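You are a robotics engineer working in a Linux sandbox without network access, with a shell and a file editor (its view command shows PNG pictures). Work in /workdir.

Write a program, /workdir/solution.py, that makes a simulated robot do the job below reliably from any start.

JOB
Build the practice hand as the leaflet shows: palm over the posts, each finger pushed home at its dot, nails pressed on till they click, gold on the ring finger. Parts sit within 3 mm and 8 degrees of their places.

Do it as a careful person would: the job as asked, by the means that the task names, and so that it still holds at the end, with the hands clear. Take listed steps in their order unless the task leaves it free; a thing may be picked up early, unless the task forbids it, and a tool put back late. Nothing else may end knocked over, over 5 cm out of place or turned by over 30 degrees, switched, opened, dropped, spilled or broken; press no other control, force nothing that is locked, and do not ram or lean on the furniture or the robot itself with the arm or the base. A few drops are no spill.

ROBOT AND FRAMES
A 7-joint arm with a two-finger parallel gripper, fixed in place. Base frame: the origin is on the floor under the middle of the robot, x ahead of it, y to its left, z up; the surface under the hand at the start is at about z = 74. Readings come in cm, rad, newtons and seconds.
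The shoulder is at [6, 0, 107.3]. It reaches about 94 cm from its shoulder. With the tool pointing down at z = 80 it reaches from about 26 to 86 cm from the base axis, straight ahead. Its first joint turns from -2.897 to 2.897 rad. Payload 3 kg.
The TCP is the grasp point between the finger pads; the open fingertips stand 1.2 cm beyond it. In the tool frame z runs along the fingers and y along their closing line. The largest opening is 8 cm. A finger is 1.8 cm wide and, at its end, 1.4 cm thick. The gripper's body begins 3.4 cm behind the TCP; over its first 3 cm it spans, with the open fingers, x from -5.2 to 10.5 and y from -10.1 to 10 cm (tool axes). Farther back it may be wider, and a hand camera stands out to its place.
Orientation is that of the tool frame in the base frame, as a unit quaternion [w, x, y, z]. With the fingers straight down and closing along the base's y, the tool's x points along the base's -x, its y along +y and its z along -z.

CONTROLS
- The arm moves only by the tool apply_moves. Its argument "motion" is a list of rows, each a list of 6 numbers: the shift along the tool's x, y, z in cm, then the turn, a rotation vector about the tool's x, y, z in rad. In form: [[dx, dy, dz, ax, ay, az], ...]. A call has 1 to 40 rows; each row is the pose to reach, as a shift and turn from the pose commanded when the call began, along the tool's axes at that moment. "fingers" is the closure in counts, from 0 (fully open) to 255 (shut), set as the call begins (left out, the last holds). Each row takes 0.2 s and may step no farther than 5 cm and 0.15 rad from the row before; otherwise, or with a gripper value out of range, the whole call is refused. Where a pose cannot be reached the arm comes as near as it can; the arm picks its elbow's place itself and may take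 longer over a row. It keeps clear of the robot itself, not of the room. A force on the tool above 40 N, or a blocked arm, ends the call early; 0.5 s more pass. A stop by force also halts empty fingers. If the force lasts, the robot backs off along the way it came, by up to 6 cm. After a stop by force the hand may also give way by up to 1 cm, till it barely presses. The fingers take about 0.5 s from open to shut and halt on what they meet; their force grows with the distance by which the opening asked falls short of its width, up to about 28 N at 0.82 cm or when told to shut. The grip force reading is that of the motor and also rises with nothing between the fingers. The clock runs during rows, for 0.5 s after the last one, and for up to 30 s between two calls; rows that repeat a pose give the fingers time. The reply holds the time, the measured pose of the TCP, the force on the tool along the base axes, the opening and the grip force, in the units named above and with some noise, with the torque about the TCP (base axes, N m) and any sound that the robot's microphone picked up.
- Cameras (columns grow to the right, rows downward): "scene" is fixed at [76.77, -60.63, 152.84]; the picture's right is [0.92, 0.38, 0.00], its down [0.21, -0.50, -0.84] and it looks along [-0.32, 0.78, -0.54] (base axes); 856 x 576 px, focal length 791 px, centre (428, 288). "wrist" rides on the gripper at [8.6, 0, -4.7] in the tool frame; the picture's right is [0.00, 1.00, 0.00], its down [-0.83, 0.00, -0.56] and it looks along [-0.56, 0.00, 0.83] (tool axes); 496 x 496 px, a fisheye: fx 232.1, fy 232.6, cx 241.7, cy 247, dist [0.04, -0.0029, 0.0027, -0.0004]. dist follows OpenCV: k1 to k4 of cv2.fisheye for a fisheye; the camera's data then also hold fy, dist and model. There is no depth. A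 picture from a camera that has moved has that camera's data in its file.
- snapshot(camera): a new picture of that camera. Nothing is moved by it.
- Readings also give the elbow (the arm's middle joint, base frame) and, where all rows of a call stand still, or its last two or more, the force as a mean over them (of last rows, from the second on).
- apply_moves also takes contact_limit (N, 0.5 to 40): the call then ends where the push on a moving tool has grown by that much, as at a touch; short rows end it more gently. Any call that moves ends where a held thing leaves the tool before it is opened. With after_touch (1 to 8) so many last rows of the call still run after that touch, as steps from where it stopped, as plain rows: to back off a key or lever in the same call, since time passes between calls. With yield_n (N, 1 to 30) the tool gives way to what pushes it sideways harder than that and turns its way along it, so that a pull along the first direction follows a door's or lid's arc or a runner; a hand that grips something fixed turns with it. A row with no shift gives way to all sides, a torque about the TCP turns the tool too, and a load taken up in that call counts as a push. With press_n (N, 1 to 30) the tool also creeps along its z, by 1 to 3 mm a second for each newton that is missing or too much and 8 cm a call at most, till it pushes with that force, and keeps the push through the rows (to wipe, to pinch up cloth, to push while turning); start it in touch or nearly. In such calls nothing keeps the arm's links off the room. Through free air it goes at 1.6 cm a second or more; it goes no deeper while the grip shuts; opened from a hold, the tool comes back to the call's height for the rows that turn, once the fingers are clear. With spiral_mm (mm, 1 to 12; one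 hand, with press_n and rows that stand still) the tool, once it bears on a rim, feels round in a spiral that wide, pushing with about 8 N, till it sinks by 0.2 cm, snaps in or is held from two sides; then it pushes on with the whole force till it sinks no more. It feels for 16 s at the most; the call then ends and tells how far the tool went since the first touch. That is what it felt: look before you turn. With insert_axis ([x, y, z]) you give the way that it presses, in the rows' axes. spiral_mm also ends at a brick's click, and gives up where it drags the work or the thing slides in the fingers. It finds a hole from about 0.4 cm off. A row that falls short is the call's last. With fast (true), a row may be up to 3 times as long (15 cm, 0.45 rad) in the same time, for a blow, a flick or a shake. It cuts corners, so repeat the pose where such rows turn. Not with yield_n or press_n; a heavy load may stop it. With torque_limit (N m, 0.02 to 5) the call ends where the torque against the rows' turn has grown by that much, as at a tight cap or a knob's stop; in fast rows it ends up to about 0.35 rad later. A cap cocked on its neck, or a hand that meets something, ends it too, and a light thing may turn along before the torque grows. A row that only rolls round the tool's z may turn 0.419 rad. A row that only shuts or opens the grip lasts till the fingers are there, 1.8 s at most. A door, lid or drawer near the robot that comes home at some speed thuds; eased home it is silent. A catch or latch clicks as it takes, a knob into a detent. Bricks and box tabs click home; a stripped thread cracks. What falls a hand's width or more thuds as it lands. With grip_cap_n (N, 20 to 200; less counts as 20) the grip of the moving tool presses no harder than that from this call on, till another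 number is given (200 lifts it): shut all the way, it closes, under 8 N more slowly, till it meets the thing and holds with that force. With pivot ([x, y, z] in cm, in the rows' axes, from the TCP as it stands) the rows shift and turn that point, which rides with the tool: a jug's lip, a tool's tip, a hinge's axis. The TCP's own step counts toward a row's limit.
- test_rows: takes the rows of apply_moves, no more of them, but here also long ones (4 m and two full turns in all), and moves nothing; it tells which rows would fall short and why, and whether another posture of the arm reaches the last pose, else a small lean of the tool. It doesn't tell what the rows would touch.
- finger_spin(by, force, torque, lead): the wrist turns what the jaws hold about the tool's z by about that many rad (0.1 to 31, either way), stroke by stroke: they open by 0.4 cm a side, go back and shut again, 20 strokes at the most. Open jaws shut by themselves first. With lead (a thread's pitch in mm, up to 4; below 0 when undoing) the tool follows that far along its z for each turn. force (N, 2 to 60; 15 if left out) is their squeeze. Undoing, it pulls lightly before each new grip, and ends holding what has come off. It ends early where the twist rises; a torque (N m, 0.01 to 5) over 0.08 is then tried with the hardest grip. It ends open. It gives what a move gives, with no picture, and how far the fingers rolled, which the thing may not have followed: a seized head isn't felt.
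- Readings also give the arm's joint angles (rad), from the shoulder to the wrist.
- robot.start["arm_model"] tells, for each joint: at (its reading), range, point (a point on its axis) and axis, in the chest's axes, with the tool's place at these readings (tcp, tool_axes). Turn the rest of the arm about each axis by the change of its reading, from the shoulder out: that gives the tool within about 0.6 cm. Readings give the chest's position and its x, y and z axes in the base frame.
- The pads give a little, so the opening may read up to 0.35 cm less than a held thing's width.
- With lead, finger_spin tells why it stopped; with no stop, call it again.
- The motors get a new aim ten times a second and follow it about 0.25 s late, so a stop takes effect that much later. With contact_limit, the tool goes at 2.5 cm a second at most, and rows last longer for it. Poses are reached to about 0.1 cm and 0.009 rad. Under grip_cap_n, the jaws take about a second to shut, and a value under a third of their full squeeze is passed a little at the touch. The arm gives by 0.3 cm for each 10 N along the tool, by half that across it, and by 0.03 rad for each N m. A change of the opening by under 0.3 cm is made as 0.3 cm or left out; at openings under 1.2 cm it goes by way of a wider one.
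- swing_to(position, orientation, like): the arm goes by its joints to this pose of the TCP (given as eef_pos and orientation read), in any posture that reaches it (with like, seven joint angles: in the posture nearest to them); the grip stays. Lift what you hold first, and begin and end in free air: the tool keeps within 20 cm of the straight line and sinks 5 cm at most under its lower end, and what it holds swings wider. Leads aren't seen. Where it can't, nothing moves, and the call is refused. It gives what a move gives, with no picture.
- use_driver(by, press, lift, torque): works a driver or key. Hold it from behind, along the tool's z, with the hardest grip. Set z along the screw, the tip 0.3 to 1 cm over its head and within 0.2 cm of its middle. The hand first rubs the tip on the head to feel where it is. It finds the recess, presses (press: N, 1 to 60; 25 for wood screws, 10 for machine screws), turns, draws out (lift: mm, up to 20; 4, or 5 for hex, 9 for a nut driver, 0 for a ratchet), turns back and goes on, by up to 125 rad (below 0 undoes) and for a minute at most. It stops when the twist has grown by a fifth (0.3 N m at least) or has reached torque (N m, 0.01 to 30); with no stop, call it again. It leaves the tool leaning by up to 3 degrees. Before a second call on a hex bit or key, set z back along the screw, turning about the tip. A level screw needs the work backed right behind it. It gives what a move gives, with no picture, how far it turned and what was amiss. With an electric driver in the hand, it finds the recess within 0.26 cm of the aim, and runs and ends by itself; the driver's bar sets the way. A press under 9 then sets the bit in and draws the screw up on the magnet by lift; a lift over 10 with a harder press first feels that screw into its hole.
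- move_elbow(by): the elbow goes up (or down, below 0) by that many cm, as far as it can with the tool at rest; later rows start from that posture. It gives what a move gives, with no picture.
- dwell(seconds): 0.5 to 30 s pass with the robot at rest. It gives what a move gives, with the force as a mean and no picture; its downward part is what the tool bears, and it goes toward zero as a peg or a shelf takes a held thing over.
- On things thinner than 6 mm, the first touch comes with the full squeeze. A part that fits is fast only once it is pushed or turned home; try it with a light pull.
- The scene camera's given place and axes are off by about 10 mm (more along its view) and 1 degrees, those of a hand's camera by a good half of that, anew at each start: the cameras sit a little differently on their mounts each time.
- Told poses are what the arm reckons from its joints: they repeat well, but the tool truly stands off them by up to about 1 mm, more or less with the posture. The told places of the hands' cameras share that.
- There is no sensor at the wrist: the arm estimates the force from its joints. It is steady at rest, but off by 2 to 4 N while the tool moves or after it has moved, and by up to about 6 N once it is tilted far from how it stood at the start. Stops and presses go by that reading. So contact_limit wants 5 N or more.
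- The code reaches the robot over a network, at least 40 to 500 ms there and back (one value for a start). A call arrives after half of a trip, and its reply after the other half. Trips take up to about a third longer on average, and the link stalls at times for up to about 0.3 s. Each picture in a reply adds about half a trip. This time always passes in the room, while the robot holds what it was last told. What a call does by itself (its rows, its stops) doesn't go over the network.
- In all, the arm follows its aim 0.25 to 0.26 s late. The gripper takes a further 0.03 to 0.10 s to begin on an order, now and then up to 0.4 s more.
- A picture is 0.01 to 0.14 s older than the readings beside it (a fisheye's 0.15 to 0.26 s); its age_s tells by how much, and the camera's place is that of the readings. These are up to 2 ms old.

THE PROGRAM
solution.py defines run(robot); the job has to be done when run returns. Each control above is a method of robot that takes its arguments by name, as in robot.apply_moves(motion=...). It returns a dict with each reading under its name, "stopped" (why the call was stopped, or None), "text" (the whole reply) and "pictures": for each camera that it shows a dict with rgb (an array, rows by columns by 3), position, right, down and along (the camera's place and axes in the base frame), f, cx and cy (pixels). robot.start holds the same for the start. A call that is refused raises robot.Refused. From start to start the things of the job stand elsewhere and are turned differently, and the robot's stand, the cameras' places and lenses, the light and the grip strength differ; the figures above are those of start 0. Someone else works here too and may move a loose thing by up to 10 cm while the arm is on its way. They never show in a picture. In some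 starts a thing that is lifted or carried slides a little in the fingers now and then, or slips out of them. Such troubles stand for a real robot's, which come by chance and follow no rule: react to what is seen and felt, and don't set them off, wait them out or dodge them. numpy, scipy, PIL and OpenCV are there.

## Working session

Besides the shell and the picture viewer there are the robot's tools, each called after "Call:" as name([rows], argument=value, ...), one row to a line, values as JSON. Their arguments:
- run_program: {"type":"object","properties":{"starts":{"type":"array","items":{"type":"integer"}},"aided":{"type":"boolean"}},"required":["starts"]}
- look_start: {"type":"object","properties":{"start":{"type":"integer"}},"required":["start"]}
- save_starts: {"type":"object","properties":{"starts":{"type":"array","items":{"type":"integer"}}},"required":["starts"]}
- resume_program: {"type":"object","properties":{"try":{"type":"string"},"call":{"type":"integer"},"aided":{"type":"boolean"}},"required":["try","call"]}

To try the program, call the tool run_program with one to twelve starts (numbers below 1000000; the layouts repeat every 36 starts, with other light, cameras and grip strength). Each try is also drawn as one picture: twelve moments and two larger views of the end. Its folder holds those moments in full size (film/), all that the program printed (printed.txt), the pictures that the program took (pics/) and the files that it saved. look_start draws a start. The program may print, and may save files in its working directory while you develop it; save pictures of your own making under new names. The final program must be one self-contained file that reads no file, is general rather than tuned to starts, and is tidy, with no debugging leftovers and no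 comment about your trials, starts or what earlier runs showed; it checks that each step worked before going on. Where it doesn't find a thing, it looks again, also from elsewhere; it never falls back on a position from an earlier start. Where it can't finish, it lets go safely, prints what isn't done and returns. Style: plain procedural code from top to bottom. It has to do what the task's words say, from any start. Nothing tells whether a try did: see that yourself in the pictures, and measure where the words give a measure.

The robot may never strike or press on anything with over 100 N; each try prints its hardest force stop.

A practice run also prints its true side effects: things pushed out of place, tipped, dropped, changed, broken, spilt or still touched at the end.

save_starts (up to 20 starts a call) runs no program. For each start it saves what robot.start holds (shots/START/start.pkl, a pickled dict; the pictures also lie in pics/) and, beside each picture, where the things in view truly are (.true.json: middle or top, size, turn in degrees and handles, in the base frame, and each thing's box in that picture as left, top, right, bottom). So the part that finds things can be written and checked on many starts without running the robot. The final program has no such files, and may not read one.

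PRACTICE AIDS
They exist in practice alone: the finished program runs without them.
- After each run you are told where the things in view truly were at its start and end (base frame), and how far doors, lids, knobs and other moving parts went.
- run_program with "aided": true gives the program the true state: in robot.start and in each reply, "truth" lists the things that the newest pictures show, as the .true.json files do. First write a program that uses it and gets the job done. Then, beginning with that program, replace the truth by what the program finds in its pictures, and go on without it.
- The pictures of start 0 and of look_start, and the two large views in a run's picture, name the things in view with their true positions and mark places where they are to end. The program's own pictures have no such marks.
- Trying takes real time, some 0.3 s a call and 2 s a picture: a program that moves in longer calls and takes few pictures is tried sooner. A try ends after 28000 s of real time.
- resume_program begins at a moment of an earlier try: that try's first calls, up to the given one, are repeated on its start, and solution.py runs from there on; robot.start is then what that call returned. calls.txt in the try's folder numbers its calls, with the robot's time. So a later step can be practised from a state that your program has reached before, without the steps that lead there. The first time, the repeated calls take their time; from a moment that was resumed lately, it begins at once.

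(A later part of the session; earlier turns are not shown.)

```bash
cd /workdir && cat src/p4_setup.py; cat src/dev.py
```

```text
# ---------------------------------------------------------------- looking around

def viewpoint(bot, point, heading, distance, slant=0.1, roll=0.0):
    """A tool pose whose camera sees a point from a distance and a slant, or as nearly so as the arm can."""
    sight = frame(yaw=heading) @ twist([0, 0, 0, roll, 0, 0])
    eye = np.asarray(point) - distance * apply(sight, [np.sin(slant), 0, -np.cos(slant)])
    towards = np.array([np.cos(bearing(bot, point)), np.sin(bearing(bot, point)), 0.0])
    for pull, more_pitch in sorted(lattice(range(-15, 40), range(0, 41, 5)), key=lambda way: abs(way[0]) + way[1] / 6):
        pose = tool_at((0, 0, 0), heading, np.radians(more_pitch) + min(slant - 0.35, 0), roll)
        pose[:3, 3] = eye - pull * towards - pose[:3, :3] @ bot['told_mount'][:3, 3]
        pose = raised(pose, max(0.0, TABLE + 5.5 - apply(pose, GRIPPER)[:, 2].min()))
        seen = apply(inv(pose @ bot['told_mount']), point)
        if seen[2] > np.cos(0.62) * norm(seen) and usable(bot, pose) and spare_reach(bot, pose) > 1.5:
            return pose
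    raise Trouble('there is no place to look from')


def look_at(bot, point, distance, slant=0.1, roll=0.0, heading=None):
    heading = bearing(bot, point) if heading is None else heading
    travel(bot, viewpoint(bot, point, heading, distance, slant, roll), fingers=255 if bot['holding'] else 0)
    return look(bot)


def on_stand(bot, points, margin=0.0):
    return np.all(np.abs(apply(inv(bot['stand']), points)[..., :2]) < np.array(STAND_SIZE[:2]) / 2 + margin, axis=-1)


def in_holder(bot, nail):
    return abs(nail[2, 3] - TABLE - BOARD - HOLDER_HEIGHT) < 0.4 and not on_stand(bot, nail[:3, 3])


def surface_under(bot, point):
    return TABLE + (STAND_SIZE[2] if on_stand(bot, point) else BOARD)


def resting_at(bot, name, point):
    """A guess for a part that lies loose at a point."""
    height = TABLE + BOARD + HOLDER_HEIGHT - 0.3 if name in NAILS else surface_under(bot, point)
    return frame(point[0], point[1], height)


def unclaimed(bot, view, parts):
    """Tells which points in a view show neither the leaflet, nor ground that is out of reach, nor one of these parts."""
    eye = camera_of(bot, view)[:3, 3]

    def allowed(points):
        x, y, _ = apply(inv(bot['stand']), points).T
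        free = (x < LEAFLET_FOOT + 1) | (y < LEAFLET_ENDS[0]) | (y > LEAFLET_ENDS[1])
        rays = (points - eye) / (points - eye)[:, 2:]
        for name, pose in parts.items():
            x, y, _ = apply(inv(pose), eye + rays * (apply(pose, model_of(name)['centre'])[2] - eye[2])).T
            if name in NAILS:
                free &= np.hypot((x + 0.6) / 1.8, y / 1.15) > 1
            elif name in FINGERS:
                free &= np.hypot(x - np.clip(x, 0.5 - FINGERS[name]['length'], -0.5), y) > 1.1
            else:
                free &= np.hypot(x + 6.5, y + 0.3) > 4.8
        return free & (norm(points[:, :2] - bot['shoulder'][:2], axis=1) < 100)

    return allowed


def look_alikes(bot, name):
    """The known parts that could be mistaken for this one; the palm has dots like a finger's."""
    kin = NAILS if name in NAILS else ['palm']
    return {other: pose for other, pose in bot['parts'].items() if other != name and other in kin}


def find_part(bot, view, name, guess, within, turn=np.pi):
    return find(bot, view, model_of(name), guess, within, turn, allowed=unclaimed(bot, view, look_alikes(bot, name)))


def find_rolled(bot, view, name, guess, within):
    """Looks for a finger that lies on its side or back, or for a nail on its edge, leaving out the parts that look alike."""
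    parts = look_alikes(bot, name)
    for other in FINGERS if name in FINGERS else ():
        pose, score = find_part(bot, view, other, guess, within + 9)
        if other != name and (score > 0.5 or other in bot['parts']):
            parts[other] = pose if score > 0.5 else bot['parts'][other]
    return find(bot, view, rolled_model_of(name), guess, within, cell=0.15 if name in FINGERS else 0.1,
                allowed=unclaimed(bot, view, parts))


def search(bot, names, near=None):
    """Looks over the table, beginning near a point, until it has a rough pose for each of these parts."""
    places = [(0, -28), (0, 32), (-4, 0), (2, 18), (-18, -20), (-18, 24), (-22, 0), (-6, -46), (-8, 48), (14, -34), (14, 42)]
    spots = [apply(bot['stand'], (x, y, 0)) for x, y in places]
    scores = dict.fromkeys(names, 0.3)
    for name in names:
        bot['parts'].pop(name, None)
    for spot in spots if near is None else [near] + spots:
        wanted = [name for name in names if scores[name] < 0.55]
        if not wanted:
            break
        view = look_at(bot, spot, 22)
        for name in wanted:
            guess = resting_at(bot, name, spot) @ frame(*-np.array(model_of(name)['centre']) * (1, 1, 0))
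            pose, score = find_part(bot, view, name, guess, 17)
            if score < 0.4 and names == [name] != ['palm']:
                pose, score = max((pose, score), find_rolled(bot, view, name, guess, 17), key=lambda found: found[1])
            print('   search', name, round(score, 2), pp(pose))  #D
            if score > scores[name]:
                scores[name], bot['parts'][name] = score, pose


def crossing(bot, views, model, poses):
    """The pose at the height where two views agree about the middle of a thing."""
    points = [apply(pose, model['centre']) for pose in poses]
    rays = [point - camera_of(bot, view)[:3, 3] for point, view in zip(points, views)]
    slopes = [ray / ray[2] for ray in rays]
    spreading = slopes[0] - slopes[1]
    rise = np.clip((points[1] - points[0]) @ spreading / (spreading @ spreading + 1e-3), -2.5, 2.5)
    turn = wrap(yaw_of(poses[1]) - yaw_of(poses[0]))
    yaw = yaw_of(poses[0]) + 0.5 * (turn if abs(turn) < np.pi / 2 else wrap(turn + np.pi))
    return frame(*0.5 * (points[0] + points[1] + rise * (slopes[0] + slopes[1])), yaw) @ inv(frame(*model['centre']))


def grounded(pose, height=0.0):
    """A pose that is put at a height over the table, a board or the stand, if it is about there."""
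    levels = TABLE + height + np.array([0.0, BOARD, STAND_SIZE[2]])
    level = levels[np.argmin(np.abs(levels - pose[2, 3]))]
    return at_height(pose, level) if abs(level - pose[2, 3]) < 0.4 else pose


def fit_part(bot, views, name, guess):
    """The pose, at any slope, of a part that shows its marks or its outline near a guess in both views, or None."""
    model = model_of(name)
    clearest, _ = max((find_part(bot, view, name, guess, 3) for view in views), key=lambda found: found[1])
    poses, scores = zip(*(find_part(bot, view, name, clearest, 2, 0.5) for view in views))
    print('   inspect', name, np.round(scores, 2), pp(poses[0]))  #D
    if min(scores) < 0.15 or sum(scores) < 0.7:
        return None
    centre, play = frame(*model['centre']), (1, 1, 0.5, 0, 0.2, 0.2) if name in FINGERS else LOOSE
    guesses = [crossing(bot, views, model, poses) @ centre @ frame(yaw=turn) @ inv(centre)
               for turn in ((0, np.pi) if name in NAILS else (0,))]
    pose, share, _ = max((measure(bot, views, model, pose, play, (5, 3, 2, 1.5)) for pose in guesses), key=lambda fit: fit[1])
    print('   loose fit', round(share, 2), pp(pose))  #D
    return pose if share > (0.65 if name in NAILS else 0.55) else None


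def fit_rolled(bot, views, name, guess):
    """The level pose of a part that lies rolled over near a guess in both views, or None."""
    model = rolled_model_of(name)
    poses, scores = zip(*(find_rolled(bot, view, name, guess, 3) for view in views))
    pose, centre = crossing(bot, views, model, poses), frame(*model['centre'])
    print('   rolled', name, np.round(scores, 2), pp(pose))  #D
    if min(scores) < 0.25 or sum(scores) < 0.9 or not TABLE - 0.6 < pose[2, 3] < TABLE + 4.5:
        return None
    if name in NAILS:
        guesses = [pose @ centre @ frame(yaw=turn) @ twist([0, 0, 0, roll, 0, 0]) @ inv(centre)
                   for turn, roll in lattice((0, np.pi), (-1.6, -1.0, 1.0, 1.6))]
        fitted, share, _ = max((measure(bot, views, model_of(name), guess, LOOSE, (8, 5, 3, 2, 1.5)) for guess in guesses),
                               key=lambda fit: fit[1])
        print('   rolled fit', round(share, 2), pp(fitted))  #D
        return lying_level(fitted, centre) if share > 0.5 else pose
    backwards = abs(wrap(yaw_of(pose) - yaw_of(bot['stand']))) > np.pi / 2
    return grounded(pose @ centre @ frame(yaw=np.pi * backwards) @ inv(centre))


def pin_shows(bot, views, name, pose):
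    """Whether a nail lies on its back, where its pale pin makes a round gap in its colour in both views."""
    gaps = [-spot(np.float32(likeness(top_view(bot, view, levelled(pose) @ frame(z=0.5), 0.8, 0.05)[0], name.split()[0], 0.05)), 4)
            for view in views]
    print('   pin shows', np.minimum(*gaps)[11:-11, 11:-11].max().round(2))  #D
    return np.minimum(*gaps)[11:-11, 11:-11].max() > 0.4


def refit(bot, views, model, pose, droop=0.0, roll=0.0):
    """Fits a part anew at a given slope and roll. Gives its pose, and how closely its outline agrees."""
    centre = frame(*model['centre'])
    guess = lying_level(pose, centre) @ centre @ twist([0, 0, 0, roll, 0, 0]) @ twist([0, 0, 0, 0, -droop, 0]) @ inv(centre)
    pose, _, edges = measure(bot, views, model, guess, LEVEL, (3, 2, 1.5))
    closeness = sum(np.exp(-4 * misfit(edge, inv(camera_of(bot, edge['view'])) @ pose) ** 2).sum() for edge in edges)
    print('      refit', round(roll, 2), round(closeness / (1 + sum(edge['sought'] for edge in edges)), 2), pp(pose))  #D
    return pose, closeness / (1 + sum(edge['sought'] for edge in edges))


def rest_of_nail(bot, views, name, pose):
    """Tells apart the ways in which a loose nail can rest, by the shape of its outline, and gives its pose."""
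    model = model_of(name)
    model['patches'][0]['whole'] = True
    views = views + [look_at(bot, apply(pose, model['centre']), 14, 0.85)]
    fits = [refit(bot, views, model, pose, NAIL_DROOP - roll ** 2 / 4, roll) for roll in NAIL_ROLLS]
    return grounded(max(fits, key=lambda fit: fit[1])[0], PIN_LENGTH)


def inspect(bot, name):
    """Measures a part from two sides, and notes if it lies the wrong way up. Tells whether it is about where it was."""
    guess, centre = bot['parts'][name], frame(*model_of(name)['centre'])
    views = [look_at(bot, (guess @ centre)[:3, 3], 17 if name == 'palm' else 13, 0.2, roll) for roll in (-0.3, 0.3)]
    pose = fit_part(bot, views, name, guess)
    upset = name != 'palm' if pose is None else name in NAILS and pin_shows(bot, views, name, pose)
    if pose is None and upset:
        pose = fit_rolled(bot, views, name, guess)
    if pose is None or not unclaimed(bot, views[0], look_alikes(bot, name))((pose @ centre)[None, :3, 3])[0]:
        return False
    if upset:
        pose = lying_level(pose, centre)
    elif name in NAILS and not in_holder(bot, pose) and abs(pose[2, 0] - NAIL_DROOP) < 0.2:
        pose = rest_of_nail(bot, views, name, pose)
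    elif tilt_of(pose) < (0.04 if name == 'palm' else 0.12 if name in FINGERS else 0.2):
        pose, _ = refit(bot, views, model_of(name), pose)
    print('   inspected', name, 'UPSET' if upset else '', pp(pose), versus(name, pose))  #D
    bot['parts'][name], bot['views'][name], bot['upset'][name] = pose, views, upset
    return True


def locate(bot, name):
    """Measures a part where it was last known to be, and searches for it if it is not there."""
    near = None
    for _ in range(3):
        if name in bot['parts']:
            if inspect(bot, name):
                return bot['parts'][name]
            near = apply(bot['parts'][name], model_of(name)['centre'])
        search(bot, [name], near)
    raise Lost('the %s is not to be found' % name)


# ---------------------------------------------------------------- getting ready

def connect(robot):
    """The program's state: the last readings, the arm's measures, the camera's mount and the parts' poses."""
    start, arm = robot.start, robot.start['arm_model']
    shoulder, elbow, wrist = (np.array(arm['point'][k]) for k in (1, 3, 5))
    axis = np.array(arm['tool_axes'][2])
    hand = np.array(arm['tcp']) - wrist
    bot = dict(robot=robot, gains=np.ones(3), clicks=0, parts={}, views={}, upset={}, blocked=[],
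               clicks_before=Counter(), attempts=Counter(), holding=None, holders=[],
               shoulder=shoulder + start['chest position'], arm_length=norm(elbow - shoulder) + norm(wrist - elbow),
               hand_length=abs(hand @ axis), wrist_offset=norm(np.cross(hand, axis)))
    take_readings(bot, start)
    bot['told_mount'] = inv(bot['tool']) @ told_pose(start['pictures']['wrist'])
    bot['mount'], bot['aim'] = bot['told_mount'], bot['tool']
    return bot


def white_balance(bot, view, plane):
    """Makes the table top grey in this view and in all later ones; it is the commonest colour around."""
    colours, seen = top_view(bot, view, plane, 40, 0.5)
    light = colours[seen].mean(1)
    typical = np.median(colours[seen][light > 0.7 * np.percentile(light, 70)], axis=0)
    view['image'] *= typical.mean() / typical
    bot['gains'] = bot['gains'] * typical.mean() / typical


def find_stand(bot):
    """Looks for the stand from high up: where the room's camera is aimed, then farther and farther to both sides."""
    def glance(direction):
        ahead = frame(*bot['shoulder'][:2], 0, direction)
        go(bot, raised(bot['aim'], max(0.0, TABLE + 33 - bot['aim'][2, 3])),
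           ahead @ tool_at((42, 0, TABLE + 33), 0), fingers=0)
        view, guess = look(bot), ahead @ frame(58, 0, TABLE + STAND_SIZE[2])
        white_balance(bot, view, guess)
        pose, score = find(bot, view, stand_model(), guess, 45, np.pi / 4, 0.5)
        print('stand', round(score, 2), pp(pose), versus('stand', pose))  #D
        return pose, score

    eye, along = told_pose(bot['robot'].start['pictures']['scene'])[:3, [3, 2]].T
    first = bearing(bot, eye + along * (TABLE - eye[2]) / along[2])
    for turn in (0, -0.5, 0.5, -1.1, 1.1):
        rough, score = glance(np.clip(first + turn, -1.9, 1.9))
        if score > 0.4:
            pose, score = glance(bearing(bot, rough[:3, 3]))
            if score > 0.55 and norm(pose[:3, 3] - rough[:3, 3]) < 4:
                bot['stand'] = pose
                return
    raise Trouble('the stand is not to be found')


def calibrate(bot):
    """Finds how the camera really sits on the hand, from views of the palm from many sides."""
    search(bot, ['palm'])
    if 'palm' not in bot['parts']:
        raise Trouble('the palm is not to be found')
    model, palm = palm_model(), bot['parts']['palm']
    middle = apply(palm, model['centre'])
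    traced = []
    for turn, distance, slant, roll in [(0, 16, 10, 20), (0, 16, 10, -20), (0, 16, -8, 0), (0, 15, 40, 0),
                                        (-60, 16, 20, 0), (0, 22, 30, 0), (60, 16, 20, 0), (120, 17, 20, 0)]:
        view = look_at(bot, middle, distance, np.radians(slant), np.radians(roll), bearing(bot, middle) + np.radians(turn))
        pose, score = find(bot, view, model, palm, 3.5, 0.15)
        pose, share, edges = measure(bot, [view], model, pose, LOOSE, (6, 4, 2.5, 1.5))
        print('calib', turn, round(score, 2), round(share, 2), pp(pose))  #D
        if score > 0.4 and share > 0.55:
            traced.append(edges)
    if len(traced) < 5:
        raise Trouble('the palm was not seen well enough to calibrate the camera')

    def misfits(values):
        mount, pose = bot['told_mount'] @ twist(values[:6]), palm @ twist(values[6:])
        return [np.concatenate([misfit(edge, inv(edge['view']['tool'] @ mount) @ pose) for edge in edges]) for edges in traced]

    play = [0.5] * 3 + [0.012] * 3 + [2, 2, 1, 0.1, 0.1, 0.2]
    values = solve(lambda values: np.concatenate(misfits(values)), play, 20.0)
    values += solve(lambda more: np.concatenate(misfits(values + more)), play, 1.0)
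    print('mount', values[:6].round(4), 'rms', np.round([np.median(np.abs(gaps)) for gaps in misfits(values)], 2))  #D
    if max(np.median(np.abs(gaps)) for gaps in misfits(values)) > 0.8:
        raise Trouble('the views of the palm do not agree')
    bot['mount'], bot['parts']['palm'] = bot['told_mount'] @ twist(values[:6]), palm @ twist(values[6:])


# ---- dev helpers
import pickle, time
np.set_printoptions(precision=3,suppress=True,linewidth=200)
TR={}
def upd(r):
    for t in r.get('truth') or []:
        TR[t['name'].replace('practice ','').replace(' finger','') if 'nail' not in t['name'] else 'nail%.0f_%.0f'%tuple(t['centre'][:2])]=t
def tpose(name):
    t=TR[name]; F=frame(*t['centre'][:2],t['foot_top_z'][0],np.radians(t['yaw']+90))
    if name=='palm': return F@frame(4.75,1.2)
    if name=='stand': return F@frame(z=1.3)
    if name in FINGERS: return F@frame(FINGERS[name]['length']/2)
    return F@frame(.6,0,.5)
def versus(name,pose):
    if name in NAILS:
        ks=[k for k in TR if k.startswith('nail')]
        if not ks: return ''
        name=min(ks,key=lambda k:norm(np.array(TR[k]['centre'])-pose[:3,3]))
    return 'err '+pp(inv(tpose(name))@pose) if name in TR else ''
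def pp(T):
    lean=np.degrees(untwist(inv(levelled(T))@T@(TOOL_DOWN if T[2,2]<0 else np.eye(4)))[3:5])
    return '(%.2f %.2f %.2f | %.1f%s)'%(*T[:3,3],np.degrees(yaw_of(T)),' lean %.1f %.1f'%tuple(lean) if norm(lean)>.05 else '')
class Spy:
    def __init__(s,robot): STARTED.add('Spy'); s.r=robot; s.start=robot.start; s.Refused=robot.Refused; s.n=0; s.pics=0; s.events=[]; s.t0=time.time(); upd(robot.start)
    def __getattr__(s,k):
        f=getattr(s.r,k)
        def g(**kw):
            r=f(**kw); s.n+=1; upd(r); s.pics+=k=='snapshot'; s.t=r.get('time') or s.__dict__.get('t')
            if k=='apply_moves' and (r['stopped'] or 'heard' in r):
                print('      #%d'%s.n,{a:b for a,b in kw.items() if a!='motion'},r['eef_pos'],'F',r['force'],'w',r['width'],str(r['stopped']).replace('stopped in ','').replace('the force on the tool ','')[:40],r.get('heard',''))
            return r
        return g
def keep(bot,n):
    pickle.dump({k:v for k,v in bot.items() if k not in('robot','views')},open('state_%d.pkl'%n,'wb'))
def summary(robot,bot=None):
    if bot and 'stand' in bot and TR:
        TR.clear(); look_at(bot,bot['stand'][:3,3],24)
        if 'palm' in TR and 'stand' in TR:
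            st,pm=tpose('stand'),tpose('palm'); nom=st@frame(*POSTS_ON_STAND)
            print('TRUE palm',pp(inv(nom)@pm))
            for f in FINGERS:
                b=nom@seat_of(f)@bed_of(f); ks=[k for k in TR if k.startswith('nail')]
                if f in TR and ks:
                    k=min(ks,key=lambda k:norm(np.array(TR[k]['centre'])-b[:3,3]))
                    print('TRUE',f,pp(inv(nom@seat_of(f)@frame(-FINGERS[f]['length']/2))@tpose(f)@frame(-FINGERS[f]['length']/2)),'nail',pp(inv(b)@tpose(k)))
    print('calls',robot.n,'pics',robot.pics,'sim',robot.t,'real',round(time.time()-robot.t0))
def resumed(robot,state):
    robot=Spy(robot); bot=pickle.load(open(state,'rb')); bot['robot']=robot; bot['views']={}
    take_readings(bot,robot.start); bot['aim']=bot['tool']
    for k,v in dict(upset={},blocked=[],attempts=Counter(),holding=None,clicks_before=Counter()).items(): bot.setdefault(k,v)
    if 'bench' not in bot:
        import glob; f=sorted(glob.glob(state.rsplit('_',1)[0]+'_*.pkl'),key=lambda f:int(f.split('_')[-1][:-4]))[0]; b0=pickle.load(open(f,'rb'))
        bot['holders']=b0['holders']=[apply(b0['parts'][name], (-0.6, 0, 0)) + 0.6 * b0['stand'][:3, 0] for name in NAILS]; bot['bench']=find_bench(b0)
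    return robot,bot
import builtins
LOG=[None]
def print(*a,**k):
    if LOG[0] is None and 'Spy' in STARTED: LOG[0]=open('log.txt','w',buffering=1)
    if LOG[0]: builtins.print(*a,**k,file=LOG[0])
    if not LOG[0] or str(a[0]).startswith(('Stopped','The hand','calls','!')): builtins.print(*a,**k)
STARTED=set()

def all_steps():
    steps = [('the palm', mount_palm, ())]
    steps += [('the %s finger' % name, mount_finger, (name,)) for name in FINGERS]
    steps += [('the nail of the %s finger' % finger, mount_nail, (name,)) for name, finger in NAILS.items()]
    return steps + [('the last check of the %s finger' % finger, mount_nail, (name,)) for name, finger in NAILS.items()]
def go_on(robot,bot,steps,tries=24):
    try:
        for s in steps:
            print('=====', s[0], robot.n, bot['reply']['time']); keep(bot,robot.n)
            insist(bot,s[1],*s[2],tries=tries)
    except Trouble as t: print('Stopped',t)
    summary(robot,bot)
```

```bash
cd /workdir && awk '/===== the ring finger/,/===== the middle finger/' runs/051_start131/log.txt | grep -v elbow | cut -c1-170 | head -90; ls runs/051_start131 | head -30; ls runs/051_start131/pics | head -60 | tr '\n' ' '
```

```text
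===== the ring finger 56 122.0
   inspect ring [0.87 0.95] (7.96 85.82 74.60 | 58.4)
   loose fit 1.0 (7.91 85.67 74.71 | 57.7 lean -0.0 0.1)
      refit 0.0 0.69 (7.91 85.67 74.71 | 57.7)
   inspected ring  (7.91 85.67 74.71 | 57.7) 
   plan ring cost 2.2 own 1.9 turn 0 slide 0.0 (-5.81 0.00 1.69 | -0.0 lean 0.0 -12.0) [True, False, False]
   confirm ring 1.0 (-0.01 -0.04 0.00 | 0.0)
   gripped ring 1.46 (-0.05 -0.02 0.04 | -0.0 lean 0.4 0.1)
      #66 {} [17.14, 58.15, 79.93] F [-0.5, 0.6, 0.2] w 0.0 row 14: the held thing left the tool; th 
Trying again: the arm did not get where it was sent (stopped in row 14: the held thing left the tool; the commanded pose is now the measured one)
   inspect ring [0. 0.] (21.20 62.24 74.60 | 45.3 lean -0.3 -0.2)
   rolled ring [0.44 0.51] (15.26 64.34 74.42 | 89.5)
   inspected ring UPSET (15.26 64.34 74.60 | 89.5) 
   inspect palm [0.99 0.98] (37.96 60.49 75.35 | 46.0)
   loose fit 0.98 (37.82 60.58 75.36 | 46.7 lean 0.1 -0.0)
      refit 0.0 0.79 (37.82 60.57 75.36 | 46.7)
   inspected palm  (37.82 60.57 75.36 | 46.7) 
   plan ring cost 0.0 own 0.0 turn 0 slide 0.0 (-4.08 0.00 1.55 | -0.0) [True]
   gripped ring 1.22 (-0.07 0.02 0.05 | -0.2 lean 0.1 -0.2)
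      #82 {'contact_limit': 6} [36.13, 40.41, 77.3] F [-0.1, -0.3, 2.4] w 1.22 row 8: changed by as much as was asked;  
      #83 {'contact_limit': 5} [36.09, 40.38, 77.24] F [0.5, -0.1, 0.8] w 1.22 row 5: changed by as much as was asked;  
   set down ring (-0.06 0.02 0.44 | 0.3)
   inspect ring [0. 0.] (40.48 41.84 74.00 | 46.7)
   rolled ring [0.69 0.79] (37.54 37.79 75.57 | -104.5)
   inspected ring UPSET (39.44 45.11 75.30 | 75.5) 
   inspect palm [0.99 0.95] (37.95 60.50 75.36 | 46.0)
   loose fit 0.97 (37.80 60.60 75.37 | 46.7 lean 0.7 0.1)
      refit 0.0 0.79 (37.81 60.59 75.37 | 46.7)
   inspected palm  (37.81 60.59 75.37 | 46.7) 
   plan ring cost 0.0 own 0.0 turn 0 slide 0.0 (-4.08 0.00 1.55 | -0.0) [True]
   gripped ring 1.35 (-0.01 0.00 0.01 | 0.0)
      #105 {'contact_limit': 5} [36.09, 40.4, 76.88] F [0.3, -0.1, 0.0] w 1.32 row 9: changed by as much as was asked;  
      #106 {'contact_limit': 5} [36.08, 40.37, 76.83] F [-0.3, 0.1, 0.8] w 1.32 row 6: changed by as much as was asked;  
   set down ring (-0.01 -0.02 -0.01 | -0.1)
   inspect ring [0.91 0.95] (42.81 42.26 74.00 | 41.6)
   loose fit 1.0 (42.68 42.24 74.11 | 41.9 lean 0.0 -0.2)
      refit 0.0 0.86 (42.68 42.24 74.10 | 41.9)
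   inspected ring  (42.68 42.24 74.10 | 41.9) 
   plan ring cost 5.5 own 1.1 turn 0 slide 0.0 (-1.80 0.00 1.55 | -0.0) [True, False, False]
   confirm ring 1.0 (-0.04 -0.03 0.00 | -0.1)
      #122 {'fingers': 255.0} [41.46, 41.11, 76.89] F [-1.2, 0.3, 5.0] w 0.0 row 2: passed its limit at 40 N (the rea 
   gripped ring 0.0 (-0.14 -0.02 -1.28 | -0.0 lean -0.0 -0.3)
Trying again: the jaws did not get the ring
   inspect ring [0.95 0.98] (43.08 42.51 74.06 | 41.5)
   loose fit 1.0 (42.98 42.49 74.12 | 41.7 lean -0.0 0.3)
      refit 0.0 0.87 (42.98 42.49 74.14 | 41.7)
   inspected ring  (42.98 42.49 74.14 | 41.7) 
   plan ring cost 7.9 own 0.0 turn 0 slide 0.0 (-4.08 0.00 1.55 | -0.0) [True, False, False]
   confirm ring 1.0 (-0.07 0.03 0.00 | 0.3)
   gripped ring 0.0 (-0.03 0.05 -1.15 | 0.2 lean 0.0 -0.4)
Trying again: the jaws did not get the ring
   inspect ring [0.98 0.98] (43.20 42.56 74.08 | 40.4)
   loose fit 1.0 (43.07 42.55 74.12 | 41.5 lean 0.0 0.2)
      refit 0.0 0.9 (43.07 42.55 74.13 | 41.5)
   inspected ring  (43.07 42.55 74.13 | 41.5) 
   plan ring cost 10.5 own 6.7 turn 0 slide 2.6 (-1.00 0.00 1.55 | -0.0) [True, False, False]
   confirm ring 1.0 (-0.03 0.02 0.00 | 0.1)
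   gripped ring 1.43 (0.02 -0.01 -0.97 | -0.2 lean -0.1 0.2)
      #146 {} [42.28, 41.84, 80.51] F [-0.3, 1.0, -1.0] w 0.0 row 3: the held thing left the tool; the 
Trying again: the arm did not get where it was sent (stopped in row 3: the held thing left the tool; the commanded pose is now the measured one)
   inspect ring [0.93 0.96] (41.83 43.53 74.60 | 61.9)
   loose fit 1.0 (41.92 43.55 74.12 | 63.7 lean -0.0 -0.3)
      refit 0.0 0.85 (41.92 43.55 74.11 | 63.6)
   inspected ring  (41.92 43.55 74.11 | 63.6) 
   plan ring cost 5.4 own 1.1 turn 0 slide 0.0 (-1.80 0.00 1.55 | -0.0) [True, False, False]
   confirm ring 1.0 (-0.03 -0.02 0.00 | 0.1)
      #157 {'fingers': 255.0} [41.16, 42.01, 76.86] F [-1.0, 0.3, 4.9] w 0.0 row 1: passed its limit at 44 N (the rea 
   gripped ring 0.0 (-0.08 0.01 -1.23 | 0.2 lean -0.1 -0.3)
Trying again: the jaws did not get the ring
   inspect ring [0.98 0.98] (42.08 43.68 74.08 | 61.7)
   loose fit 1.0 (41.96 43.65 74.10 | 63.2)
      refit 0.0 0.88 (41.96 43.65 74.10 | 63.2)
   inspected ring  (41.96 43.65 74.10 | 63.2) 
   plan ring cost 6.4 own 6.4 turn 0 slide -2.6 (-6.56 0.00 1.55 | -0.0) [True, False, False]
   confirm ring 1.0 (-0.19 0.02 0.00 | 0.4)
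      #167 {'contact_limit': 8} [37.89, 35.46, 75.85] F [1.2, 1.8, 1.6] w 2.7 row 7: changed by as much as was asked;  
      #170 {'fingers': 255.0} [39.01, 37.88, 76.63] F [1.1, 0.8, 0.6] w 0.81 row 1: passed its limit at 40 N (the rea 
   gripped ring 0.81 (-0.07 0.04 -1.06 | -0.3 lean 0.1 -0.4)
   set down ring (-0.02 0.01 -1.47 | 0.0)
   inspect ring [0. 0.] (27.14 51.61 73.90 | 39.3)
   rolled ring [0. 0.] (27.14 51.61 73.90 | 39.3)
   search ring 0.55 (41.05 44.00 75.30 | 61.7)
   inspect ring [0.54 0.62] (41.56 43.66 75.30 | 62.1)
   loose fit 1.0 (42.01 43.69 74.12 | 64.3 lean -0.0 -0.4)
      refit 0.0 0.86 (42.01 43.68 74.10 | 64.3)
   inspected ring  (42.01 43.68 74.10 | 64.3) 
   plan ring cost 5.5 own 1.1 turn 0 slide 0.0 (-1.80 0.00 1.55 | -0.0) [True, False, False]
   confirm ring 1.0 (-0.02 -0.04 0.00 | 0.1)
      #191 {'fingers': 255.0} [41.28, 42.11, 76.9] F [-0.3, 1.2, 2.0] w 0.0 row 2: the held thing left the tool; the 
   gripped ring 0.0 (-0.06 -0.01 -1.28 | 0.2 lean -0.1 0.1)
calls.txt
film
film.png
log.txt
pics
printed.txt
solution.py
state_26.pkl
state_423.pkl
state_455.pkl
state_486.pkl
state_518.pkl
state_550.pkl
state_56.pkl
state_610.pkl
state_681.pkl
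state_737.pkl
state_805.pkl
state_862.pkl
state_866.pkl
state_870.pkl
state_874.pkl
state_878.pkl
000_scene.json 000_scene.png 000_wrist.json 000_wrist.png 002_wrist.json 002_wrist.png 005_wrist.json 005_wrist.png 007_wrist.json 007_wrist.png 010_wrist.json 010_wrist.png 012_wrist.json 012_wrist.png 015_wrist.json 015_wrist.png 017_wrist.json 017_wrist.png 020_wrist.json 020_wrist.png 022_wrist.json 022_wrist.png 025_wrist.json 025_wrist.png 027_wrist.json 027_wrist.png 030_wrist.json 030_wrist.png 033_wrist.json 033_wrist.png 036_wrist.json 036_wrist.png 038_wrist.json 038_wrist.png 041_wrist.json 041_wrist.png 043_wrist.json 043_wrist.png 046_wrist.json 046_wrist.png 050_wrist.json 050_wrist.png 058_wrist.json 058_wrist.png 069_wrist.json 069_wrist.png 072_wrist.json 072_wrist.png 074_wrist.json 074_wrist.png 077_wrist.json 077_wrist.png 079_wrist.json 079_wrist.png 089_wrist.json 089_wrist.png 092_wrist.json 092_wrist.png 094_wrist.json 094_wrist.png 
```

```bash
cd /workdir && awk '/===== the index finger/,/===== the thumb finger/' runs/051_start124/log.txt | grep -v -e elbow -e refit -e 'loose fit' -e ' inspect ' | cut -c1-150 | head -70
```

```text
===== the index finger 160 302.9
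   inspected index  (38.14 67.11 74.59 | -149.4) 
   plan index cost 0.3 own 0.3 turn 0 slide 0.0 (-3.78 0.00 1.59 | -0.0 lean 0.0 3.0) [True, False, False]
   confirm index 0.94 (-0.04 -0.09 0.00 | -0.3)
   gripped index 1.48 (-0.02 0.00 -0.02 | -0.3 lean 0.2 -0.1)
      #170 {} [41.54, 68.59, 79.82] F [-1.5, 1.2, -0.2] w 0.0 row 4: the held thing left the tool; the 
Trying again: the arm did not get where it was sent (stopped in row 4: the held thing left the tool; the commanded pose is now the measured one)
   rolled index [0. 0.] (38.23 66.80 74.59 | -151.5)
   search index 0.98 (41.46 62.46 74.60 | -147.3)
   rolled index [1.   0.99] (47.46 66.28 74.31 | 33.1)
   inspected index UPSET (47.46 66.28 74.60 | 33.1) 
   inspected palm  (57.44 59.20 75.23 | 43.4) 
   plan index cost 2.7 own 0.0 turn 0 slide 0.0 (-3.84 0.00 1.55 | -0.0) [True]
   gripped index 0.0 (-0.06 0.03 -0.64 | 0.1 lean -0.2 -0.3)
Trying again: the jaws did not get the index
   rolled index [1.   0.99] (41.67 62.43 74.34 | -147.0)
   inspected index UPSET (47.61 66.28 74.60 | 33.0) 
   inspected palm  (57.46 59.21 75.21 | 43.4) 
   plan index cost 4.3 own 1.0 turn 0 slide 0.0 (-1.80 0.00 1.55 | -0.0) [True]
   gripped index 1.15 (0.05 0.01 -0.40 | -0.1 lean 0.2 0.3)
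      #206 {'contact_limit': 6} [55.98, 40.5, 78.01] F [-2.0, 1.3, 2.5] w 0.0 row 8: the held thing left the tool; the 
Trying again: there is no free place for the index
   rolled index [0.99 0.99] (52.19 37.15 75.48 | -137.5)
   inspected index UPSET (57.41 41.93 75.30 | 42.5) 
   inspected palm  (57.47 59.20 75.23 | 43.4) 
   plan index cost 0.0 own 0.0 turn 0 slide 0.0 (-3.84 0.00 1.55 | -0.0) [True]
   gripped index 1.44 (-0.04 -0.02 0.01 | 0.1 lean 0.1 -0.1)
      #224 {'contact_limit': 5} [54.6, 39.16, 76.84] F [-1.2, 2.1, 2.9] w 1.44 row 10: changed by as much as was asked; 
      #225 {'contact_limit': 5} [54.59, 39.15, 76.79] F [-1.8, 1.6, 4.6] w 1.44 row 5: changed by as much as was asked;  
   set down index (-0.01 -0.00 -0.04 | 0.0 lean -0.0 -0.1)
   rolled index [0.98 0.99] (59.28 39.65 74.03 | 38.0)
   inspected index UPSET (59.28 39.65 74.00 | 38.0) 
   inspected palm  (57.44 59.20 75.21 | 43.4) 
   plan index cost 5.8 own 1.0 turn 0 slide 0.0 (-1.80 0.00 1.55 | -0.0) [True]
      #244 {'fingers': 255.0} [57.87, 38.58, 76.59] F [-1.8, 1.9, -0.6] w 0.41 row 1: passed its limit at 40 N (the rea 
   gripped index 0.41 (-0.03 0.02 -1.04 | -0.0 lean -0.1 -0.1)
Trying again: the jaws did not get the index
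   rolled index [0.98 0.99] (59.30 39.61 74.01 | 37.7)
   inspected index UPSET (59.30 39.61 74.00 | 37.7) 
   inspected palm  (57.44 59.22 75.21 | 43.4) 
   plan index cost 8.4 own 0.0 turn 0 slide 0.0 (-3.84 0.00 1.55 | -0.0) [True]
   gripped index 0.0 (-0.05 -0.00 -1.19 | 0.1 lean 0.0 -0.1)
Trying again: the jaws did not get the index
   rolled index [0.99 0.99] (53.52 35.47 74.05 | -144.1)
   inspected index UPSET (59.25 39.62 74.00 | 35.9) 
   inspected palm  (57.42 59.22 75.22 | 43.4) 
   plan index cost 11.1 own 6.6 turn 0 slide 2.6 (-1.00 0.00 1.55 | -0.0) [True]
   gripped index 0.0 (-0.02 0.07 -0.99 | -0.2)
Trying again: the jaws did not get the index
   rolled index [0.98 0.98] (59.28 39.71 74.07 | 36.0)
   inspected index UPSET (59.28 39.71 74.00 | 36.0) 
   inspected palm  (57.44 59.21 75.23 | 43.4) 
   plan index cost 12.7 own 0.6 turn 0 slide 0.0 (-5.08 0.00 1.55 | -0.0) [True]
   gripped index 0.0 (-0.02 -0.01 -1.22 | -0.1 lean -0.3 0.0)
Trying again: the jaws did not get the index
   rolled index [0.99 0.99] (53.78 35.66 74.11 | -135.1)
   inspected index UPSET (58.80 40.66 74.00 | 44.9) 
   inspected palm  (57.46 59.21 75.22 | 43.4) 
   plan index cost 12.3 own 1.0 turn 0 slide 0.0 (-1.80 0.00 1.55 | -0.0) [True]
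   gripped index 0.0 (-0.00 0.03 -1.04 | 0.1 lean 0.3 -0.0)
Trying again: the jaws did not get the index
   rolled index [0.98 0.99] (53.85 35.69 74.18 | -135.1)
   inspected index UPSET (58.87 40.68 74.00 | 44.9) 
   inspected palm  (57.44 59.22 75.22 | 43.4) 
   plan index cost 14.2 own 6.6 turn 0 slide 2.6 (-1.00 0.00 1.55 | -0.0) [True]
   gripped index 0.0 (-0.02 -0.02 -1.00 | 0.2 lean -0.4 -0.0)
Trying again: the jaws did not get the index
   rolled index [0.98 0.98] (53.85 35.65 74.13 | -134.9)
   inspected index UPSET (58.85 40.67 74.00 | 45.1) 
   inspected palm  (57.44 59.22 75.20 | 43.4) 
```

```bash
cd /workdir && cat showl.py dv.py; ls runs/051_start131/pics | grep png | sed -n 28,45p | tr '\n' ' '; cat src/exp24.py
```

```text
import sys
from tools import *
# showl.py RUN x,y,z half first last : crops round a point
import solution as S
run=sys.argv[1]; c=np.array(eval(sys.argv[2]),float); half=int(sys.argv[3]); a=int(sys.argv[4]); b=int(sys.argv[5])
ims=[]
for p in pics(run):
    n=int(p['file'].split('_')[0])
    if not a<=n<=b: continue
    q=S.apply(S.inv(S.told_pose(p)),c)
    if q[2]<np.cos(.9)*np.linalg.norm(q): continue
    u,v=S.project(p,q).astype(int); im=np.pad(p['rgb'],((half,half),(half,half),(0,0)))[v:v+2*half,u:u+2*half]
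    if im.shape[:2]==(2*half,2*half): ims.append(label(up(im.copy(),300/(2*half)),'%d d%.0f'%(n,np.linalg.norm(q))))
sheet(ims[:12],4,sys.argv[6] if len(sys.argv)>6 else 'tmp/a.png')
from tools import *
from solution import *
def load(run,state=None):
    f=sorted(glob.glob(f'runs/{run}/state_*.pkl'),key=lambda f:int(f.split('_')[-1][:-4]))
    bot=pickle.load(open(f[0] if state is None else f'runs/{run}/state_{state}.pkl','rb'))
    P={int(p['file'].split('_')[0]):p for p in pics(run)}
    def V(k,op=8):
        p=P[k]; v=make_view(p,told_pose(p)@inv(bot['told_mount']),bot['gains']); v['opening']=op; return v
    return bot,P,V
def draw(bot,v,edges,pose,k=2,box=None):
    im=up(np.uint8(np.clip(v['image'],0,255)),k); cam=inv(camera_of(bot,v))@pose
    for e in edges:
        if e['view'] is not v: continue
        for q in project(v['lens'],apply(cam,e['points'])): cv2.circle(im,tuple(np.int32((q+.5)*k)),1,(0,255,0),-1)
        for q in e['edges']: cv2.circle(im,tuple(np.int32((q+.5)*k)),1,(0,0,255),-1)
    if box: c=np.int32(project(v['lens'],apply(cam,[-.6,0,.2]))*k); c=np.maximum(c,box*k); im=im[c[1]-box*k:c[1]+box*k,c[0]-box*k:c[0]+box*k]
    return im
def bycall(run):
    calls=[int(l.split()[0]) for l in open(f'runs/{run}/calls.txt') if 'snapshot' in l and l[0].isdigit()]
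    files=sorted(int(os.path.basename(f).split('_')[0]) for f in glob.glob(f'runs/{run}/pics/*.png'))
    files=[f for f in files if f>0]
    return dict(zip(calls,files))
089_wrist.png 092_wrist.png 094_wrist.png 097_wrist.png 116_wrist.png 118_wrist.png 121_wrist.png 123_wrist.png 143_wrist.png 145_wrist.png 147_wrist.png 155_wrist.png 157_wrist.png 160_wrist.png 167_wrist.png 170_wrist.png 172_wrist.png 182_wrist.png def run(robot):
    global fasten_nail
    robot=Spy(robot); bot=connect(robot); rng=np.random.default_rng(int(abs(robot.start['eef_pos'][0])*100))
    for s in (find_stand,calibrate,take_stock,mount_palm): insist(bot,s)
    insist(bot,mount_finger,'ring',tries=12)
    def fasten_nail(bot,name): return True
    name='gold nail'
    locate(bot,name); grip,_=plan(bot,name,[bed_on_hand(bot,name)])
    for k in range(4):
      try:
        held=pick(bot,name,grip); go(bot,raised(bot['aim'],1),step=.3)
        a,b=bot['holders'][3],bed_on_hand(bot,name)[:3,3]; p=a+(b-a)*rng.uniform(.25,.9)
        end=frame(p[0],p[1],79,yaw_of(bed_on_hand(bot,name)))@twist([0,0,0,rng.uniform(-.2,.2),0,0]); carry(bot,name,held,end)
        set_jaws(bot,3); bot['holding']=None; t=robot.t
        print('===== dropped',k,robot.n,pp(end)); keep(bot,robot.n)
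        insist(bot,mount_nail,name,tries=14); print('! seated after',round(robot.t-t),'s')
        grip=Grip(tips_at((-0.2,0,-0.12),0),2.4)
      except Trouble as t: print('! trouble',t); break
```

```bash
cd /workdir && python3 showl.py 051_start131 40,40,75 150 110 175 tmp/a.png; python3 showl.py 051_start124 44.5,64.4,75 150 195 250 tmp/b.png; ls runs/051_start124/pics | grep png | tr '\n' ' ' | sed 's/_wrist.png//g'
```

```text
000_scene.png 000 002 005 007 010 012 015 017 020 022 025 027 030 033 036 038 041 043 046 048 051 053 056 058 061 067 078 080 083 085 088 101 103 106 116 118 121 123 125 138 140 143 153 155 157 160 162 175 177 180 190 192 194 196 199 207 210 212 214 216 218 221 229 232 234 236 248 250 252 254 273 275 277 279 287 289 291 293 302 304 306 308 318 320 322 324 333 335 337 339 347 350 352 354 363 365 368 370 379 381 383 385 394 396 398 400 409 411 413 415 424 426 429 431 440 442 444 446 455 457 459 461 469 471 474 476 485 487 489 491 500 502 504 506 515 517 519 521 530 532 534 536 545 547 549 552 561 563 565 567 575 577 580 582 590 592 594 596 605 607 610 612 620 622 624 626 635 637 639 642 650 652 654 656 665 667 669 671 680 682 684 686 
```

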